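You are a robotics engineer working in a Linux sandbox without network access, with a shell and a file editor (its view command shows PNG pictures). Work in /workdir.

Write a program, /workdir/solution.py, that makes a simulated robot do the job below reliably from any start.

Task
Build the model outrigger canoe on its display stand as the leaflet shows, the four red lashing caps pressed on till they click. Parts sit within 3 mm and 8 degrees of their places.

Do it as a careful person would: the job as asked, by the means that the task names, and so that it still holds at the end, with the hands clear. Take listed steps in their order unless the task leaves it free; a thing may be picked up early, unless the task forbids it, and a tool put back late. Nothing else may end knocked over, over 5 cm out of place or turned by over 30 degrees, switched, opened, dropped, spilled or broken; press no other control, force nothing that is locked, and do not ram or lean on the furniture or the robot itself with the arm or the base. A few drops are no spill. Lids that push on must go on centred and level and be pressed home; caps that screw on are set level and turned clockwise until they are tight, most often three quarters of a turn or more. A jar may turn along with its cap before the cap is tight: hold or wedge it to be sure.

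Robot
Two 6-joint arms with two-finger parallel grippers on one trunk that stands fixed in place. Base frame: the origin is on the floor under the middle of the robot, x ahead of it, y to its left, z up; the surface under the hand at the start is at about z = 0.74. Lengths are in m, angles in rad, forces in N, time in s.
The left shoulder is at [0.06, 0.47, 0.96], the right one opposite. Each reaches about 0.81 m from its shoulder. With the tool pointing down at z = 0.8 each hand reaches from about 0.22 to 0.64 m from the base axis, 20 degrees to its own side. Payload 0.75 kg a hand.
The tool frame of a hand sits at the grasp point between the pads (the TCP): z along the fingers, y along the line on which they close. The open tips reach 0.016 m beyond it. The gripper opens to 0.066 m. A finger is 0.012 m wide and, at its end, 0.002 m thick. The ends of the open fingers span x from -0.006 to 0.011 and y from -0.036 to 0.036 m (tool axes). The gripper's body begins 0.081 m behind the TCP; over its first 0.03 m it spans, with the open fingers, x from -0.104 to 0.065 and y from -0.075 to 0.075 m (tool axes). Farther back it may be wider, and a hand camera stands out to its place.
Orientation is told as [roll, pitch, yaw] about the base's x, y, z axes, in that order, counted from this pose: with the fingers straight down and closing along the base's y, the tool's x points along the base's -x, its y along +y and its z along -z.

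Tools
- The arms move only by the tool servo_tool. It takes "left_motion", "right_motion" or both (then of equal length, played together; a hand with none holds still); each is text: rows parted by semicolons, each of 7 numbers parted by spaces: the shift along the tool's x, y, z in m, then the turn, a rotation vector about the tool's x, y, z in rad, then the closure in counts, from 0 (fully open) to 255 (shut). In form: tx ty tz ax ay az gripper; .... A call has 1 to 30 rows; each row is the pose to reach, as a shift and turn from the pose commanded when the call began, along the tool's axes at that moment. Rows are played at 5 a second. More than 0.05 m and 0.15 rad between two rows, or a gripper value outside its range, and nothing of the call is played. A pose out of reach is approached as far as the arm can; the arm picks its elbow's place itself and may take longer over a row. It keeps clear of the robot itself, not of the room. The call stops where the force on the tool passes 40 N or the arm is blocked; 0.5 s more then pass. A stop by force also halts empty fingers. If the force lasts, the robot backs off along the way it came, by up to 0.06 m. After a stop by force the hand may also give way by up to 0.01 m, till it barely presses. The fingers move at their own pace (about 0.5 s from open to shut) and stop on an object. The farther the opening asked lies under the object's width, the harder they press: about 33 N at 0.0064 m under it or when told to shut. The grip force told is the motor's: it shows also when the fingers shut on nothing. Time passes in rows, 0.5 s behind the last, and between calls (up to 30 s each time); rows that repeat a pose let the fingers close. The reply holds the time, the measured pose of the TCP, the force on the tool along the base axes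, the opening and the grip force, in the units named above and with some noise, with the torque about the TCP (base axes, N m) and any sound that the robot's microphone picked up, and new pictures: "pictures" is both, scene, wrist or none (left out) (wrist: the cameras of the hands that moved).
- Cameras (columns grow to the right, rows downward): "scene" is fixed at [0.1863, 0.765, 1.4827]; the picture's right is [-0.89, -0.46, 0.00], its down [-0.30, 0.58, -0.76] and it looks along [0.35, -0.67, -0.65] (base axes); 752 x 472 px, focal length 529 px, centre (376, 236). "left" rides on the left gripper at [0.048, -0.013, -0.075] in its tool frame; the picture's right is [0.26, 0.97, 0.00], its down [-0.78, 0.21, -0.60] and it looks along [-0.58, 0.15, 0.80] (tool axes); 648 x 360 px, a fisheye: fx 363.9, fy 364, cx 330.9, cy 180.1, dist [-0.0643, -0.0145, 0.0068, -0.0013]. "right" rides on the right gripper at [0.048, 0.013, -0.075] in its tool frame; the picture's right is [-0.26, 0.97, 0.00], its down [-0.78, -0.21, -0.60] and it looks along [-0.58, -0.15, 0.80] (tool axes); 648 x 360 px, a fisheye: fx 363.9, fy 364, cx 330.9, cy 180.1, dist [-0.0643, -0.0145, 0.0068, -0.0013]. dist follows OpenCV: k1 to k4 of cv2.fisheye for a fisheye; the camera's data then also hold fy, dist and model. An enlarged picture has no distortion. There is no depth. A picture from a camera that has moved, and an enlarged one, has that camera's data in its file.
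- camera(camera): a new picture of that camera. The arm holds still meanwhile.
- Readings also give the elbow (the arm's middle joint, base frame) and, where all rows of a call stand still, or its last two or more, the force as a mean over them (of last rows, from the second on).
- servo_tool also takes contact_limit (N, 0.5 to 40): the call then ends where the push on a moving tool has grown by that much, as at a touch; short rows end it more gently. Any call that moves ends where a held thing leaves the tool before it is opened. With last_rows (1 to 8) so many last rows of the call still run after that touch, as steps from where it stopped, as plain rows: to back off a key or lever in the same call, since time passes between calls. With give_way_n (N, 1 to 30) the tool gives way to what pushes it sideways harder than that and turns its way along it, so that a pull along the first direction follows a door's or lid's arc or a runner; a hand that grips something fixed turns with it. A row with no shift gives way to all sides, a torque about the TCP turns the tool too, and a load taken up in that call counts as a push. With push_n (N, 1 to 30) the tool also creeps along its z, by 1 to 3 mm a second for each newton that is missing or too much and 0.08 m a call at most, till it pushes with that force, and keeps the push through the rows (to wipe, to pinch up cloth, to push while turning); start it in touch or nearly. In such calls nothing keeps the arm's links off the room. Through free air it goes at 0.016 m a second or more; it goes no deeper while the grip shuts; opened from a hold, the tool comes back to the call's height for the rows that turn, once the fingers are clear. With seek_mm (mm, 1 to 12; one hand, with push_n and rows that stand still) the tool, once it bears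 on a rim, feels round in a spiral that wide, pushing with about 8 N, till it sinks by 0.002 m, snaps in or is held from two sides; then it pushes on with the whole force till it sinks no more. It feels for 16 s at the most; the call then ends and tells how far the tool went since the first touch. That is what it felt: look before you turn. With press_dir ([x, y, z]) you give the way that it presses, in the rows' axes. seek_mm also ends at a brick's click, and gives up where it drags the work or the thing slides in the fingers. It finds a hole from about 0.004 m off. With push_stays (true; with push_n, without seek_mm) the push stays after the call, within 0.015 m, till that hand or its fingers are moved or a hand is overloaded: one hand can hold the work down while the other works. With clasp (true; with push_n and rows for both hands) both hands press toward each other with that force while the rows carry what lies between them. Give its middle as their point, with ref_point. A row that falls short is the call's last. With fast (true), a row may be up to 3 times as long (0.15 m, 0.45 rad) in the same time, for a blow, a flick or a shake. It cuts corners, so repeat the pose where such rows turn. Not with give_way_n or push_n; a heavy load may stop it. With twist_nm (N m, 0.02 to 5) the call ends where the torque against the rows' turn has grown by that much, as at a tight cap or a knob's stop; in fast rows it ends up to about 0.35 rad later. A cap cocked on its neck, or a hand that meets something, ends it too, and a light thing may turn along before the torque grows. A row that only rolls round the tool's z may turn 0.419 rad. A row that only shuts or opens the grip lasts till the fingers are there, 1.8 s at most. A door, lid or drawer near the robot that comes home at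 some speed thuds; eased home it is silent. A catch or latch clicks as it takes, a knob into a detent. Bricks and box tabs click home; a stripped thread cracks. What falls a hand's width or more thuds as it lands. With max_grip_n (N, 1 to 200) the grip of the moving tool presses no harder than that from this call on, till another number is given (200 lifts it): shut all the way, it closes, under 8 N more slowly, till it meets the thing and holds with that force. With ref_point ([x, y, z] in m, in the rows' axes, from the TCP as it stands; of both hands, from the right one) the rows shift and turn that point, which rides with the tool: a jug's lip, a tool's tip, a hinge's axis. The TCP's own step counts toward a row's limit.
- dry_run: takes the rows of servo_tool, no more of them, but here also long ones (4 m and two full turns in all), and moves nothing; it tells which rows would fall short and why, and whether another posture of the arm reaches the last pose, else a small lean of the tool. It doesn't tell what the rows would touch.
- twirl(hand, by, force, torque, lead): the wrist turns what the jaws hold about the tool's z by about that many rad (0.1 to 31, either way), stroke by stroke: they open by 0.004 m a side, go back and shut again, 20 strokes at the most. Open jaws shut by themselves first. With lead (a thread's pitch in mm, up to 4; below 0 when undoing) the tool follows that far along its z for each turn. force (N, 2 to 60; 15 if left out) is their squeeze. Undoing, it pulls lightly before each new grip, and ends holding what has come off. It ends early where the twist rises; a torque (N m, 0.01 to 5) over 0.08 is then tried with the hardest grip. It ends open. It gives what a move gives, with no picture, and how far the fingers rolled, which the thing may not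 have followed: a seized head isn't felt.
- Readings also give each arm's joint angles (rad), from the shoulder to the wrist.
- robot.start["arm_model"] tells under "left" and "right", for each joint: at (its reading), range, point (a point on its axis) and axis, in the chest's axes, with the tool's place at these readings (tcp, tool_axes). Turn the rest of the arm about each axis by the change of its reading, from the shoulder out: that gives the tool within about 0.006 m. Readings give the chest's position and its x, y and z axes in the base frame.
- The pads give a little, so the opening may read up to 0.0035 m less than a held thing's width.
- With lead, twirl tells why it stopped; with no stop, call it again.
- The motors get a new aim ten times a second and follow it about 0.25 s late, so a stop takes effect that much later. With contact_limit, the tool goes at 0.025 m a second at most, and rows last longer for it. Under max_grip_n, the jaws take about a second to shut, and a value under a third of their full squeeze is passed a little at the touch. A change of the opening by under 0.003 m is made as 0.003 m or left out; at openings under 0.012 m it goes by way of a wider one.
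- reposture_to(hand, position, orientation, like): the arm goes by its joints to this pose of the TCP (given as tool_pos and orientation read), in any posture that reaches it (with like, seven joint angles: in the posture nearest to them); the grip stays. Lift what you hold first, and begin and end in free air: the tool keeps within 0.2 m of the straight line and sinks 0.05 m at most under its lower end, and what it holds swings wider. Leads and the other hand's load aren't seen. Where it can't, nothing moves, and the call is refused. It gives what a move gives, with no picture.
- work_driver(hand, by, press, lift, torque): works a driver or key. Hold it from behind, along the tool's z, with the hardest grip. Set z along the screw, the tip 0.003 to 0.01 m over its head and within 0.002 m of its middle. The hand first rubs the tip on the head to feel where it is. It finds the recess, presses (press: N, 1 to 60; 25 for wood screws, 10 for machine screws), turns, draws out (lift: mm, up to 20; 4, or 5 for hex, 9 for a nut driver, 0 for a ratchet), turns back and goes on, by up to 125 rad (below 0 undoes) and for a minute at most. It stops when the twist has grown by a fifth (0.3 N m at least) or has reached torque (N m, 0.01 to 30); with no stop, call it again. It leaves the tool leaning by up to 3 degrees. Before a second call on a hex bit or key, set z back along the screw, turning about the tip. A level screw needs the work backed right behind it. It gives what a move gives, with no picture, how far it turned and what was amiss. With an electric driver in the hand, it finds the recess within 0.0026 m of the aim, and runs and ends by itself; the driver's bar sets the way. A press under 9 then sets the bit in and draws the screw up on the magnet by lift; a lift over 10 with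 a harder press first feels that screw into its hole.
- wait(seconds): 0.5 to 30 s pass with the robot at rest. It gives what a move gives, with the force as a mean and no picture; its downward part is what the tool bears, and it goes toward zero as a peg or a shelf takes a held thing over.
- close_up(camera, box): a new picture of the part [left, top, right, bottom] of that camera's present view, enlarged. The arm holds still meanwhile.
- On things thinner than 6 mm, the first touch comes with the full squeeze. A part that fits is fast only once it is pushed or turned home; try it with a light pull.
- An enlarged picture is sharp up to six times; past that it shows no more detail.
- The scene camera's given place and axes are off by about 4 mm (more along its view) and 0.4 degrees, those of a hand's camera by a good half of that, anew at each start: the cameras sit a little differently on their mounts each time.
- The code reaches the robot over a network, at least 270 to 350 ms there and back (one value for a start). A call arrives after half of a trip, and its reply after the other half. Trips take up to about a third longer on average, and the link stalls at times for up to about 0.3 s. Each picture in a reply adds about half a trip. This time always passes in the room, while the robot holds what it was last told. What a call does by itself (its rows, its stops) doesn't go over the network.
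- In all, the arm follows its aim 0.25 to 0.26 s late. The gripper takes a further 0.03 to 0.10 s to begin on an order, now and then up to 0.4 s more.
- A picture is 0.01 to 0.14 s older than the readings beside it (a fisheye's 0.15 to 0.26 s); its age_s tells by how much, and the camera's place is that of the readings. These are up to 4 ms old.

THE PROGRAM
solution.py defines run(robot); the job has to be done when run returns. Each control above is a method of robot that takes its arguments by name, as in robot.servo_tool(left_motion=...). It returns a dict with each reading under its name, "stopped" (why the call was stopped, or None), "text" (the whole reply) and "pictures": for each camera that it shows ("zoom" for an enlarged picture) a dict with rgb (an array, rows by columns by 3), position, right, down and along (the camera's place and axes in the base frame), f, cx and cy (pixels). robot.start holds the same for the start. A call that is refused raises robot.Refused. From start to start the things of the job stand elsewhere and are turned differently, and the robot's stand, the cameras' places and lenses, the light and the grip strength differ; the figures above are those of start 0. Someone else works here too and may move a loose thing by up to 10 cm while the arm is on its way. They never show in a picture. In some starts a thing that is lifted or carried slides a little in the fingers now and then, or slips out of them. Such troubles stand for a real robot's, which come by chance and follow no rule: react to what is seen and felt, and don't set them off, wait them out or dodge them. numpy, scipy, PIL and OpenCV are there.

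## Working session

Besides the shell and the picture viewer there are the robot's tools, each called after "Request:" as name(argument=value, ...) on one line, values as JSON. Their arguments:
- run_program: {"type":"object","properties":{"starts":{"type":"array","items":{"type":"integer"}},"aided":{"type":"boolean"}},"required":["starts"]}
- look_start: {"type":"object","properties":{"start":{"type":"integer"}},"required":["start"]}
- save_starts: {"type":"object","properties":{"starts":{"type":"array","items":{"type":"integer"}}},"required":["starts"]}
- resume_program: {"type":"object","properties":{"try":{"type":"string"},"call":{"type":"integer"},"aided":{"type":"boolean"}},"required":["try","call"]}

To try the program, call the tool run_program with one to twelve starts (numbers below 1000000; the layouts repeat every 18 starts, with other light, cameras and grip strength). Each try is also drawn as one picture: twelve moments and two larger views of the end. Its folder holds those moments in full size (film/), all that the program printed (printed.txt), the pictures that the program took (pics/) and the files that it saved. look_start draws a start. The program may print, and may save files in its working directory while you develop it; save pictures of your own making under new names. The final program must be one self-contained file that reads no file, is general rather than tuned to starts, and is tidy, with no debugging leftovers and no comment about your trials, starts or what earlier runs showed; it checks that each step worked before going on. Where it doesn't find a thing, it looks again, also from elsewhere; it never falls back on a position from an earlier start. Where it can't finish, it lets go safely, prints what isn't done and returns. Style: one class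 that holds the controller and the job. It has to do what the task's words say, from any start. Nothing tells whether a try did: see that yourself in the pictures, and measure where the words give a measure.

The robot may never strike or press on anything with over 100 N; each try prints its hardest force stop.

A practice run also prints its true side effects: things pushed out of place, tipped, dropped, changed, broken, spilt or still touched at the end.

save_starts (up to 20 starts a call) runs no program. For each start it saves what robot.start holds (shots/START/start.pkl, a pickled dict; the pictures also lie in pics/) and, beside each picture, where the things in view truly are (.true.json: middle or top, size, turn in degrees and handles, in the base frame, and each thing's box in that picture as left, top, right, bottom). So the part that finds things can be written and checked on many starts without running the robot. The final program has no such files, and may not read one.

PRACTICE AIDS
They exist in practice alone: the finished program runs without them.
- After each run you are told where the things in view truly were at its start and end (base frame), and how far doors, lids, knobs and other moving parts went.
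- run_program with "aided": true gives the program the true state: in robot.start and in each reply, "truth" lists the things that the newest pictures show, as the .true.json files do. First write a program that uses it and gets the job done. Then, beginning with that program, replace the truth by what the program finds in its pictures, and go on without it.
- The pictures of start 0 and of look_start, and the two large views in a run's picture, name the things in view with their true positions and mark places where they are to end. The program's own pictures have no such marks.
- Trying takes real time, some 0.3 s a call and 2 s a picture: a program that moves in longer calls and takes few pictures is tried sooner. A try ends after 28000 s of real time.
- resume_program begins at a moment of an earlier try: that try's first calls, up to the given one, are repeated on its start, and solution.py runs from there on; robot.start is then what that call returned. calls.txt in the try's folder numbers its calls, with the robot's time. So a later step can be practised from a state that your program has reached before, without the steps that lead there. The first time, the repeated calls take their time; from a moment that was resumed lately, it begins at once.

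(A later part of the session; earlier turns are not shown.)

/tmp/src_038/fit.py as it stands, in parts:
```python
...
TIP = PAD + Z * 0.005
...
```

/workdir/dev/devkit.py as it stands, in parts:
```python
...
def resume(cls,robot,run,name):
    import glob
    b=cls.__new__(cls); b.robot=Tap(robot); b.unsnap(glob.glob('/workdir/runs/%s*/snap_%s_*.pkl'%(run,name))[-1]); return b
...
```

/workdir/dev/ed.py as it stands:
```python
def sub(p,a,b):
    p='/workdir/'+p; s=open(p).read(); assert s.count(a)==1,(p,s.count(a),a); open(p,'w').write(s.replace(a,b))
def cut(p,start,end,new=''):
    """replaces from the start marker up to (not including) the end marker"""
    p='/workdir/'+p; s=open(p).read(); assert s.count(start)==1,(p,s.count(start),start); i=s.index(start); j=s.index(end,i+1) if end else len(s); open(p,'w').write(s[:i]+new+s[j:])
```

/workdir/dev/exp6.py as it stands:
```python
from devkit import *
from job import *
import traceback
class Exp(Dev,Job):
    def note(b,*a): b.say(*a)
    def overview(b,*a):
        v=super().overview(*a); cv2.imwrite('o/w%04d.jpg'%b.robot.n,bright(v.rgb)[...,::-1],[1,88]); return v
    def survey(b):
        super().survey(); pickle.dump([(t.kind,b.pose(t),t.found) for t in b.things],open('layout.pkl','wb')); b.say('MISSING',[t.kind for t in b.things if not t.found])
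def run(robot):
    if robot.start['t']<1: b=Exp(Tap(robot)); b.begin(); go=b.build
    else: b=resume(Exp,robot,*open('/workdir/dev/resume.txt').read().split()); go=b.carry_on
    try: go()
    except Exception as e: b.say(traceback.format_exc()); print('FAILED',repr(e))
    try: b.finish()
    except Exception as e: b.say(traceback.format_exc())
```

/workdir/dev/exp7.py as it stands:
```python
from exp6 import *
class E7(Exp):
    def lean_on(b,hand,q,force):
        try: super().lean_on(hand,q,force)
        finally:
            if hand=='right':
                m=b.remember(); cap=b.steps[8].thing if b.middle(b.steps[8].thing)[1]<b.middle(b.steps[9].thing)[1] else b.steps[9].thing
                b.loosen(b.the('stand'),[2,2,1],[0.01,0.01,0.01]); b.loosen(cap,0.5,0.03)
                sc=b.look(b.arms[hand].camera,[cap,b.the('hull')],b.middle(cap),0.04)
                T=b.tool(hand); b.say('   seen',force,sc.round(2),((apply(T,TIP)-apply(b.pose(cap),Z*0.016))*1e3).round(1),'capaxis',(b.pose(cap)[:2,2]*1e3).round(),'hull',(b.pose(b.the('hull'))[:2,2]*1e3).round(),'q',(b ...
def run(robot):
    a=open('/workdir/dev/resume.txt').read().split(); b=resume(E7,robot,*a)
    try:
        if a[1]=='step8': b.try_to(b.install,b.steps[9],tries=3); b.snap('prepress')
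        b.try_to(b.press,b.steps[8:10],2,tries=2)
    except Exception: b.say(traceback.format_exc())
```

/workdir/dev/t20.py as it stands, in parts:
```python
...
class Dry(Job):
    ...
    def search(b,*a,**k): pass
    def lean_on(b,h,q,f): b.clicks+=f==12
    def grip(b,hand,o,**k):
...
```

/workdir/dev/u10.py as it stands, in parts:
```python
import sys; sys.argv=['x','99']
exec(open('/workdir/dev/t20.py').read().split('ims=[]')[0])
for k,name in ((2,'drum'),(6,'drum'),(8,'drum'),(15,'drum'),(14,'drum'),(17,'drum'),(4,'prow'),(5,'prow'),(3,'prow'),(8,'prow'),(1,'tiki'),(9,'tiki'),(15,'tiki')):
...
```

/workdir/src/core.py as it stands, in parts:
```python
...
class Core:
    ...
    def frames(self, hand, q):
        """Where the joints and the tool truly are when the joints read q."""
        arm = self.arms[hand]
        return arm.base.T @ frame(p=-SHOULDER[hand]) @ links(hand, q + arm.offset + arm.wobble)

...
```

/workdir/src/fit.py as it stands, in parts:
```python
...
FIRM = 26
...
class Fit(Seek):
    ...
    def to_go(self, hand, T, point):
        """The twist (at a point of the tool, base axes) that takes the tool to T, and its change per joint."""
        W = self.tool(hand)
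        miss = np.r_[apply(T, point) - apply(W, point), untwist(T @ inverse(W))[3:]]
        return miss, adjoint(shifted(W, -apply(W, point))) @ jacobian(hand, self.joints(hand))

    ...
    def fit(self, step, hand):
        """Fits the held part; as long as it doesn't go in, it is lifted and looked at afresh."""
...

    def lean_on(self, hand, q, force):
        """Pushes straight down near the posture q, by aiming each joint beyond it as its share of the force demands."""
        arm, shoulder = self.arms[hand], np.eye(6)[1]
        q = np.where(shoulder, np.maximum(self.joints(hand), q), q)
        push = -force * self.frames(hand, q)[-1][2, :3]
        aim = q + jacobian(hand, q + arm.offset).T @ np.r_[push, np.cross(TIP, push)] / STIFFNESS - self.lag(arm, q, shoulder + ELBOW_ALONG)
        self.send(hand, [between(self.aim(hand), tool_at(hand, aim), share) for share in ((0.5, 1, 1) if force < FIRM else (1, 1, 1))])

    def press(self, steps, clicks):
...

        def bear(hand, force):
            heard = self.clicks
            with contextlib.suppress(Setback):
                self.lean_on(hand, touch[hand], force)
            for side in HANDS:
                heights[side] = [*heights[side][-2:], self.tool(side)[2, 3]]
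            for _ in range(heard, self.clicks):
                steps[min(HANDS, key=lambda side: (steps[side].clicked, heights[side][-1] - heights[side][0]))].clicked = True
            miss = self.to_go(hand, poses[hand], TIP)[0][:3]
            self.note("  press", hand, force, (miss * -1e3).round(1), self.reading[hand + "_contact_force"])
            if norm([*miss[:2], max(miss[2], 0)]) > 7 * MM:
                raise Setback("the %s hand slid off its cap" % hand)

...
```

```bash
cd /workdir; export PYTHONPATH=$PYTHONPATH:/workdir/dev; python - <<'E'
from ed import *
sub('src/fit.py','''    def lean_on(self, hand, q, force):
        """Pushes straight down near the posture q, by aiming each joint beyond it as its share of the force demands."""''','''    def lean_on(self, hand, q, force, aside=0):
        """Pushes down, and with the force aside, near the posture q, by aiming each joint beyond it as its share of the push demands."""''')
sub('src/fit.py','push = -force * self.frames(hand, q)[-1][2, :3]','push = (aside - force * Z) @ self.frames(hand, q)[-1][:3, :3]')
sub('src/fit.py','''        def bear(hand, force):
            heard = self.clicks
            with contextlib.suppress(Setback):
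                self.lean_on(hand, touch[hand], force)
''','''        def bear(hand, force, stiffness=0):
            """A cap that is drawn aside tilts and doesn't click, so the hand pushes back by so many N for each mm that it has drifted."""
            heard, drift = self.clicks, self.to_go(hand, poses[hand], TIP)[0][:3] * [1, 1, 0]
            with contextlib.suppress(Setback):
                self.lean_on(hand, touch[hand], force, drift * min(stiffness / MM, 0.3 * abs(force) / (norm(drift) + 1e-9)))
''')
sub('src/fit.py','''                    bear(hand, force)
                    if force > FIRM''','''                    bear(hand, force, (0.6, 1.5)[i % 2])
                    if force > FIRM''')
sub('dev/exp7.py','def lean_on(b,hand,q,force):\n        try: super().lean_on(hand,q,force)','def lean_on(b,hand,q,force,aside=0):\n        try: super().lean_on(hand,q,force,aside)')
sub('dev/exp7.py',"b.say('   seen',force,","b.say('   seen',force,np.round(aside,1),")
sub('dev/exp7.py',"b=resume(E7,robot,*a)","b=resume(E7,robot,*a[:2]); b.random=np.random.default_rng(int(a[2]))")
sub('dev/exp7.py',"tries=2)","tries=1)")
sub('dev/t20.py',"def lean_on(b,h,q,f):","def lean_on(b,h,q,f,a=0):")
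E
ls runs/042_start63/snap*; echo "042_start63 prepress 1" > dev/resume.txt
```

```text
runs/042_start63/snap_prepress_527.pkl
```

Request:
resume_program(try="042_start63", call=527)

```text
start 63: the program ran to its end; ended at 1061 s after 47 calls; force stops 0; side effects: none; picture: runs/043_start63/film.png
truly, at the start (base frame, m): canoe display stand middle [0.633, 0.111, 0.758], turned -96.0 degrees; canoe hull middle [0.413, 0.052, 0.769], turned -90.0 degrees; outrigger float middle [0.475, 0.074, 0.769], turned -86.0 degrees; outrigger boom middle [0.674, -0.139, 0.749], turned -123.0 degrees; outrigger boom middle [0.566, -0.241, 0.749], turned 73.0 degrees; canoe seat middle [0.546, -0.096, 0.751], turned -88.0 degrees; canoe seat middle [0.552, -0.168, 0.751], turned 102.0 degrees; canoe seat middle [0.527, -0.364, 0.751], turned 102.0 degrees; bamboo platform middle [0.666, -0.415, 0.754], turned -124.0 degrees; tiki figure middle [0.606, 0.417, 0.764], turned -107.0 degrees; little drum middle [0.435, 0.518, 0.755], turned 29.0 degrees; carved prow middle [0.424, 0.334, 0.746], turned 166.0 degrees; tall stern post middle [0.56, 0.462, 0.791], turned -90.0 degrees; paddle middle [0.485, 0.45, 0.799], turned -90.0 degrees; paddle middle [0.485, 0.37, 0.799], turned -90.0 degrees; large beige sail middle [0.66, 0.443, 0.873], turned -90.0 degrees
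truly, at the end (base frame, m): canoe display stand middle [0.451, 0.033, 0.758], turned -87.0 degrees; canoe hull middle [0.503, 0.036, 0.791], turned -88.0 degrees; outrigger float middle [0.389, 0.03, 0.792], turned -88.0 degrees; outrigger boom middle [0.442, 0.118, 0.812], turned 93.0 degrees; outrigger boom middle [0.449, -0.051, 0.812], turned 93.0 degrees; canoe seat middle [0.503, 0.036, 0.799], turned 92.0 degrees; canoe seat middle [0.505, -0.01, 0.799], turned 93.0 degrees; canoe seat middle [0.501, 0.082, 0.799], turned -88.0 degrees; bamboo platform middle [0.666, -0.415, 0.754], turned -124.0 degrees; little drum middle [0.435, 0.518, 0.755], turned 29.0 degrees; carved prow middle [0.424, 0.334, 0.746], turned 166.0 degrees; large beige sail middle [0.66, 0.443, 0.873], turned -90.0 degrees; small red sail middle [0.66, 0.326, 0.844], turned -90.0 degrees; red lashing cap middle [0.446, -0.249, 0.748], turned -15.0 degrees; red lashing cap middle [0.421, -0.342, 0.748], turned -53.0 degrees; red lashing cap middle [0.506, -0.049, 0.82], turned -44.0 degrees
```

```bash
cd /workdir; cat > dev/pl.sh <<'E'
grep "seen\|press \|!!\|SETBACK\|Error" runs/$1*/log.txt | sed 's/ q \[.*\] tool/ tool/' | cut -c1-150
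E
sh dev/pl.sh 043 | grep -v "press left"; echo "042_start63 prepress 2" > dev/resume.txt
```

```text
[552 1032s]    seen 4.8 [-0. -0. -0.] [0.79 0.77] [0.5 0.4 0.8] capaxis [-10.   8.] hull [ 5. -5.] tool [ 0.25  0.19 -0.95]
[552 1032s]   press right 4.8 [0.7 0.2 0.2] [-3.1, -3.4, 9.7]
[557 1039s]    seen 7.5 [-0. -0. -0.] [0.8  0.77] [ 0.6 -0.  -0.2] capaxis [-59. -32.] hull [ 6. -2.] tool [ 0.25  0.19 -0.95]
[557 1039s]   press right 7.5 [-0.4 -0.8 -0.2] [-7.3, -7.5, 10.7]
   !! 558 servo_tool {'heard': 'snap'}
[562 1045s]    seen 6 [0.3 0.5 0. ] [0.8  0.78] [ 0.7 -0.1 -0.3] capaxis [-46. -18.] hull [9. 1.] tool [ 0.25  0.19 -0.95]
[562 1045s]   press right 6 [-0.2 -0.5 -0.3] [-1.4, -3.0, 10.8]
   !! 563 servo_tool {'heard': 'snap'}
[564 1047s]    seen 9 [0.3 0.7 0. ] [0.82 0.76] [ 0.6  0.1 -0.1] capaxis [-31.   0.] hull [ 4. -7.] tool [ 0.25  0.19 -0.95]
[564 1047s]   press right 9 [ 0.  -0.4 -0.8] [8.3, 5.7, 14.1]
[566 1050s]    seen 7 [-0.  0.  0.] [0.82 0.78] [ 0.7  0.2 -0.1] capaxis [-25.   5.] hull [ 3. -6.] tool [ 0.25  0.19 -0.95]
[566 1050s]   press right 7 [ 0.  -0.2 -0.7] [-2.7, -2.6, 11.4]
[569 1053s]    seen 3 0 [0.81 0.78] [ 0.7  0.2 -0. ] capaxis [-22.   9.] hull [ 3. -6.] tool [ 0.25  0.19 -0.95]
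[572 1057s]    seen -3 0 [0.8  0.76] [2.  1.8 0.7] capaxis [-13.  21.] hull [ 3. -4.] tool [ 0.25  0.2  -0.95]
```

Request:
resume_program(try="042_start63", call=527)

```text
start 63: the program ran to its end; ended at 1060 s after 48 calls; force stops 0; side effects: none; picture: runs/044_start63/film.png
truly, at the start (base frame, m): canoe display stand middle [0.633, 0.111, 0.758], turned -96.0 degrees; canoe hull middle [0.413, 0.052, 0.769], turned -90.0 degrees; outrigger float middle [0.475, 0.074, 0.769], turned -86.0 degrees; outrigger boom middle [0.674, -0.139, 0.749], turned -123.0 degrees; outrigger boom middle [0.566, -0.241, 0.749], turned 73.0 degrees; canoe seat middle [0.546, -0.096, 0.751], turned -88.0 degrees; canoe seat middle [0.552, -0.168, 0.751], turned 102.0 degrees; canoe seat middle [0.527, -0.364, 0.751], turned 102.0 degrees; bamboo platform middle [0.666, -0.415, 0.754], turned -124.0 degrees; tiki figure middle [0.606, 0.417, 0.764], turned -107.0 degrees; little drum middle [0.435, 0.518, 0.755], turned 29.0 degrees; carved prow middle [0.424, 0.334, 0.746], turned 166.0 degrees; tall stern post middle [0.56, 0.462, 0.791], turned -90.0 degrees; paddle middle [0.485, 0.45, 0.799], turned -90.0 degrees; paddle middle [0.485, 0.37, 0.799], turned -90.0 degrees; large beige sail middle [0.66, 0.443, 0.873], turned -90.0 degrees
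truly, at the end (base frame, m): canoe display stand middle [0.451, 0.033, 0.758], turned -87.0 degrees; canoe hull middle [0.503, 0.036, 0.791], turned -87.0 degrees; outrigger float middle [0.389, 0.03, 0.792], turned -87.0 degrees; outrigger boom middle [0.442, 0.118, 0.812], turned 93.0 degrees; outrigger boom middle [0.45, -0.051, 0.812], turned 93.0 degrees; canoe seat middle [0.503, 0.036, 0.799], turned 92.0 degrees; canoe seat middle [0.506, -0.01, 0.799], turned 93.0 degrees; canoe seat middle [0.501, 0.083, 0.799], turned -88.0 degrees; bamboo platform middle [0.666, -0.415, 0.754], turned -124.0 degrees; tiki figure middle [0.606, 0.417, 0.764], turned -107.0 degrees; little drum middle [0.435, 0.518, 0.755], turned 29.0 degrees; carved prow middle [0.424, 0.334, 0.746], turned 166.0 degrees; tall stern post middle [0.56, 0.462, 0.791], turned -90.0 degrees; paddle middle [0.485, 0.45, 0.799], turned -90.0 degrees; paddle middle [0.485, 0.37, 0.799], turned -90.0 degrees; large beige sail middle [0.66, 0.443, 0.873], turned -90.0 degrees
```

```bash
cd /workdir; sh dev/pl.sh 044 | grep -v "press left"; echo "042_start63 prepress 3" > dev/resume.txt
```

```text
[551 1029s]    seen 4.8 [-0.  0. -0.] [0.85 0.78] [ 0.6 -1.3  0.1] capaxis [ -0. -28.] hull [ 4. -3.] tool [ 0.2   0.24 -0.95]
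[551 1029s]   press right 4.8 [ 0.1 -0.9 -0.2] [2.5, 2.1, 10.8]
   !! 555 servo_tool {'heard': 'snap'}
[556 1036s]    seen 7.5 [0. 0. 0.] [0.85 0.79] [ 0.5 -1.5  0. ] capaxis [-27. -60.] hull [ 3. -4.] tool [ 0.2   0.24 -0.95]
[556 1036s]   press right 7.5 [-0.2 -1.9 -0.7] [10.9, 10.7, 15.8]
[561 1042s]    seen 6 [0.3 1.2 0. ] [0.85 0.78] [ 0.4 -1.4 -0. ] capaxis [-31. -60.] hull [ 1. -4.] tool [ 0.19  0.24 -0.95]
[561 1042s]   press right 6 [-0.9 -1.8 -0.8] [-0.4, -3.7, 11.9]
[563 1044s]    seen 9 [1.3 2.4 0. ] [0.85 0.78] [ 0.6 -1.2 -0.1] capaxis [ -7. -28.] hull [ 3. -3.] tool [ 0.2   0.24 -0.95]
[563 1044s]   press right 9 [-0.2 -0.7 -0.5] [-11.9, -14.8, 11.7]
   !! 564 servo_tool {'heard': 'snap'}
[565 1047s]    seen 12 [0.1 0.4 0. ] [0.86 0.78] [ 0.5 -1.2 -0.4] capaxis [-10. -47.] hull [ 3. -4.] tool [ 0.19  0.24 -0.95]
[565 1047s]   press right 12 [-0.5 -2.  -1.3] [2.1, 1.0, 14.9]
[567 1049s]    seen 7 [0. 0. 0.] [0.85 0.78] [ 0.5 -1.  -0.5] capaxis [ -4. -40.] hull [ 4. -4.] tool [ 0.19  0.24 -0.95]
[567 1049s]   press right 7 [-0.5 -1.8 -1.3] [2.6, 2.2, 13.6]
[570 1052s]    seen 3 0 [0.85 0.79] [ 0.6 -1.  -0.5] capaxis [ -1. -32.] hull [ 3. -4.] tool [ 0.19  0.24 -0.95]
[573 1056s]    seen -3 0 [0.86 0.77] [ 1.3 -0.3 -0.3] capaxis [ 12. -22.] hull [ 5. -4.] tool [ 0.2   0.24 -0.95]
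```

Request:
resume_program(try="042_start63", call=527)

```text
start 63: the program ran to its end; ended at 1071 s after 60 calls; force stops 0; side effects: none; picture: runs/045_start63/film.png
truly, at the start (base frame, m): canoe display stand middle [0.633, 0.111, 0.758], turned -96.0 degrees; canoe hull middle [0.413, 0.052, 0.769], turned -90.0 degrees; outrigger float middle [0.475, 0.074, 0.769], turned -86.0 degrees; outrigger boom middle [0.674, -0.139, 0.749], turned -123.0 degrees; outrigger boom middle [0.566, -0.241, 0.749], turned 73.0 degrees; canoe seat middle [0.546, -0.096, 0.751], turned -88.0 degrees; canoe seat middle [0.552, -0.168, 0.751], turned 102.0 degrees; canoe seat middle [0.527, -0.364, 0.751], turned 102.0 degrees; bamboo platform middle [0.666, -0.415, 0.754], turned -124.0 degrees; tiki figure middle [0.606, 0.417, 0.764], turned -107.0 degrees; little drum middle [0.435, 0.518, 0.755], turned 29.0 degrees; carved prow middle [0.424, 0.334, 0.746], turned 166.0 degrees; tall stern post middle [0.56, 0.462, 0.791], turned -90.0 degrees; paddle middle [0.485, 0.45, 0.799], turned -90.0 degrees; paddle middle [0.485, 0.37, 0.799], turned -90.0 degrees; large beige sail middle [0.66, 0.443, 0.873], turned -90.0 degrees
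truly, at the end (base frame, m): canoe display stand middle [0.451, 0.033, 0.758], turned -87.0 degrees; canoe hull middle [0.502, 0.036, 0.791], turned -88.0 degrees; outrigger float middle [0.388, 0.03, 0.792], turned -88.0 degrees; outrigger boom middle [0.442, 0.118, 0.812], turned 93.0 degrees; outrigger boom middle [0.448, -0.051, 0.812], turned 93.0 degrees; canoe seat middle [0.502, 0.036, 0.799], turned 92.0 degrees; canoe seat middle [0.504, -0.01, 0.799], turned 92.0 degrees; canoe seat middle [0.5, 0.083, 0.799], turned -88.0 degrees; bamboo platform middle [0.666, -0.415, 0.754], turned -124.0 degrees; tiki figure middle [0.606, 0.417, 0.764], turned -107.0 degrees; little drum middle [0.435, 0.518, 0.755], turned 29.0 degrees; carved prow middle [0.424, 0.334, 0.746], turned 166.0 degrees; tall stern post middle [0.56, 0.462, 0.791], turned -90.0 degrees; paddle middle [0.485, 0.45, 0.799], turned -90.0 degrees; paddle middle [0.485, 0.37, 0.799], turned -90.0 degrees; large beige sail middle [0.66, 0.443, 0.873], turned -90.0 degrees
```

```bash
cd /workdir; wc -l src/*; sh dev/pl.sh 045
```

```text
      0 src/__pycache__
     73 src/body.py
    486 src/core.py
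    346 src/fit.py
    127 src/forms.py
    158 src/geo.py
    596 src/hands.py
      7 src/head.txt
    297 src/job.py
    116 src/kit.py
    240 src/seek.py
    141 src/shapes.py
    275 src/sight.py
   2862 total
[551 1026s]    seen 4.8 [ 0. -0. -0.] [0.82 0.82] [0.2 3.7 2.7] capaxis [-9.  3.] hull [ 5. -5.] tool [ 0.21  0.24 -0.95]
[551 1026s]   press right 4.8 [-0.1  0.2  1.6] [2.0, 2.7, 10.7]
[552 1028s]   press left 6 [-0.1 -0.2  0.6] [9.1, -11.4, 13.5]
[553 1030s]   press left 9 [-0.8 -0.5  0.5] [-13.4, 8.0, 9.9]
   !! 554 servo_tool {'heard': 'snap'}
[554 1032s]   press left 12 [-0.6 -0.8 -0.8] [-1.1, -0.6, 15.5]
[555 1033s]   press left 7 [-0.8 -0.9 -0.7] [10.8, -8.0, 13.1]
[556 1034s]   press left 4.8 [-1.  -0.8 -0.5] [5.3, -4.7, 10.3]
[558 1036s]    seen 6 [-0.1  0.4 -0. ] [0.78 0.82] [-0.5  3.9  2.1] capaxis [-20. -21.] hull [ 4. -6.] tool [ 0.21  0.24 -0.95]
[558 1036s]   press right 6 [-0.8  0.8  0.6] [15.2, 11.2, 17.1]
[560 1038s]    seen 9 [ 1.2 -1.3 -0. ] [0.62 0.81] [1.4 0.7 2. ] capaxis [ 2. 19.] hull [ 6. -5.] tool [ 0.21  0.23 -0.95]
[560 1038s]   press right 9 [ 1.3 -2.5  0.8] [-0.3, 8.5, 15.4]
[562 1040s]    seen 12 [-0.8  1.5 -0. ] [0.67 0.8 ] [-1.3  1.4  1.9] capaxis [33. 26.] hull [ 7. -2.] tool [ 0.2   0.24 -0.95]
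[562 1040s]   press right 12 [-1.1 -1.5  1. ] [10.5, 1.3, 18.6]
[563 1042s]   press left 7.5 [-0.9 -1.  -0.8] [12.5, -9.5, 16.5]
[565 1044s]    seen 15 [ 2.   2.1 -0. ] [0.63 0.79] [0.5 0.3 1.7] capaxis [-22.  30.] hull [ 3. -3.] tool [ 0.2   0.23 -0.95]
[565 1044s]   press right 15 [-0.3 -2.5  0.6] [-2.0, -3.1, 18.2]
[567 1046s]    seen 18 [ 0.2  1.5 -0. ] [0.62 0.79] [0.4 0.3 1.6] capaxis [-29.  22.] hull [ 2. -4.] tool [ 0.2   0.23 -0.95]
[567 1046s]   press right 18 [-0.7 -2.8  0.4] [5.8, -0.7, 21.7]
[569 1048s]    seen 21 [ 1.1  4.2 -0. ] [0.66 0.81] [-1.2  1.5  1.9] capaxis [19. 15.] hull [ 6. -3.] tool [ 0.2   0.23 -0.95]
[569 1048s]   press right 21 [-2.2 -1.7  0.6] [8.8, -4.4, 24.8]
[570 1050s]   press left 10.2 [-1.  -0.9 -0.8] [7.2, -4.7, 17.2]
[572 1052s]    seen 24 [ 1.5  0.8 -0. ] [0.64 0.8 ] [ 0.5 -0.4  1.4] capaxis [-25.  23.] hull [ 2. -5.] tool [ 0.2   0.22 -0.95]
[572 1052s]   press right 24 [-1.1 -3.8  0.1] [-0.9, 3.4, 25.9]
[573 1054s]   press left 11.4 [-1.1 -1.2 -0.8] [-7.8, 6.8, 14.1]
[575 1055s]    seen 28 [ 2.2  6.1 -0. ] [0.66 0.81] [-1.6  1.8  1.8] capaxis [41. 24.] hull [ 8. -2.] tool [ 0.2   0.23 -0.95]
[575 1055s]   press right 28 [-2.8 -1.   0.6] [17.3, 2.0, 32.8]
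   !! 576 reposture_to {'heard': 'snap'}
[578 1059s]    seen 7 [ 0.  0. -0.] [0.79 0.81] [0.7 2.1 1.8] capaxis [-4. 19.] hull [ 4. -3.] tool [ 0.2   0.24 -0.95]
[578 1059s]   press right 7 [-1.6 -1.1  0.6] [2.8, 1.6, 12.9]
[582 1064s]    seen 3 0 [0.8  0.82] [0.7 2.1 1.8] capaxis [ 3. 21.] hull [ 5. -4.] tool [ 0.2   0.24 -0.95]
[585 1067s]    seen -3 0 [0.78 0.82] [0.8 2.2 2. ] capaxis [ 6. 27.] hull [ 5. -3.] tool [ 0.2   0.24 -0.95]wc: src/__pycache__: Is a directory
```

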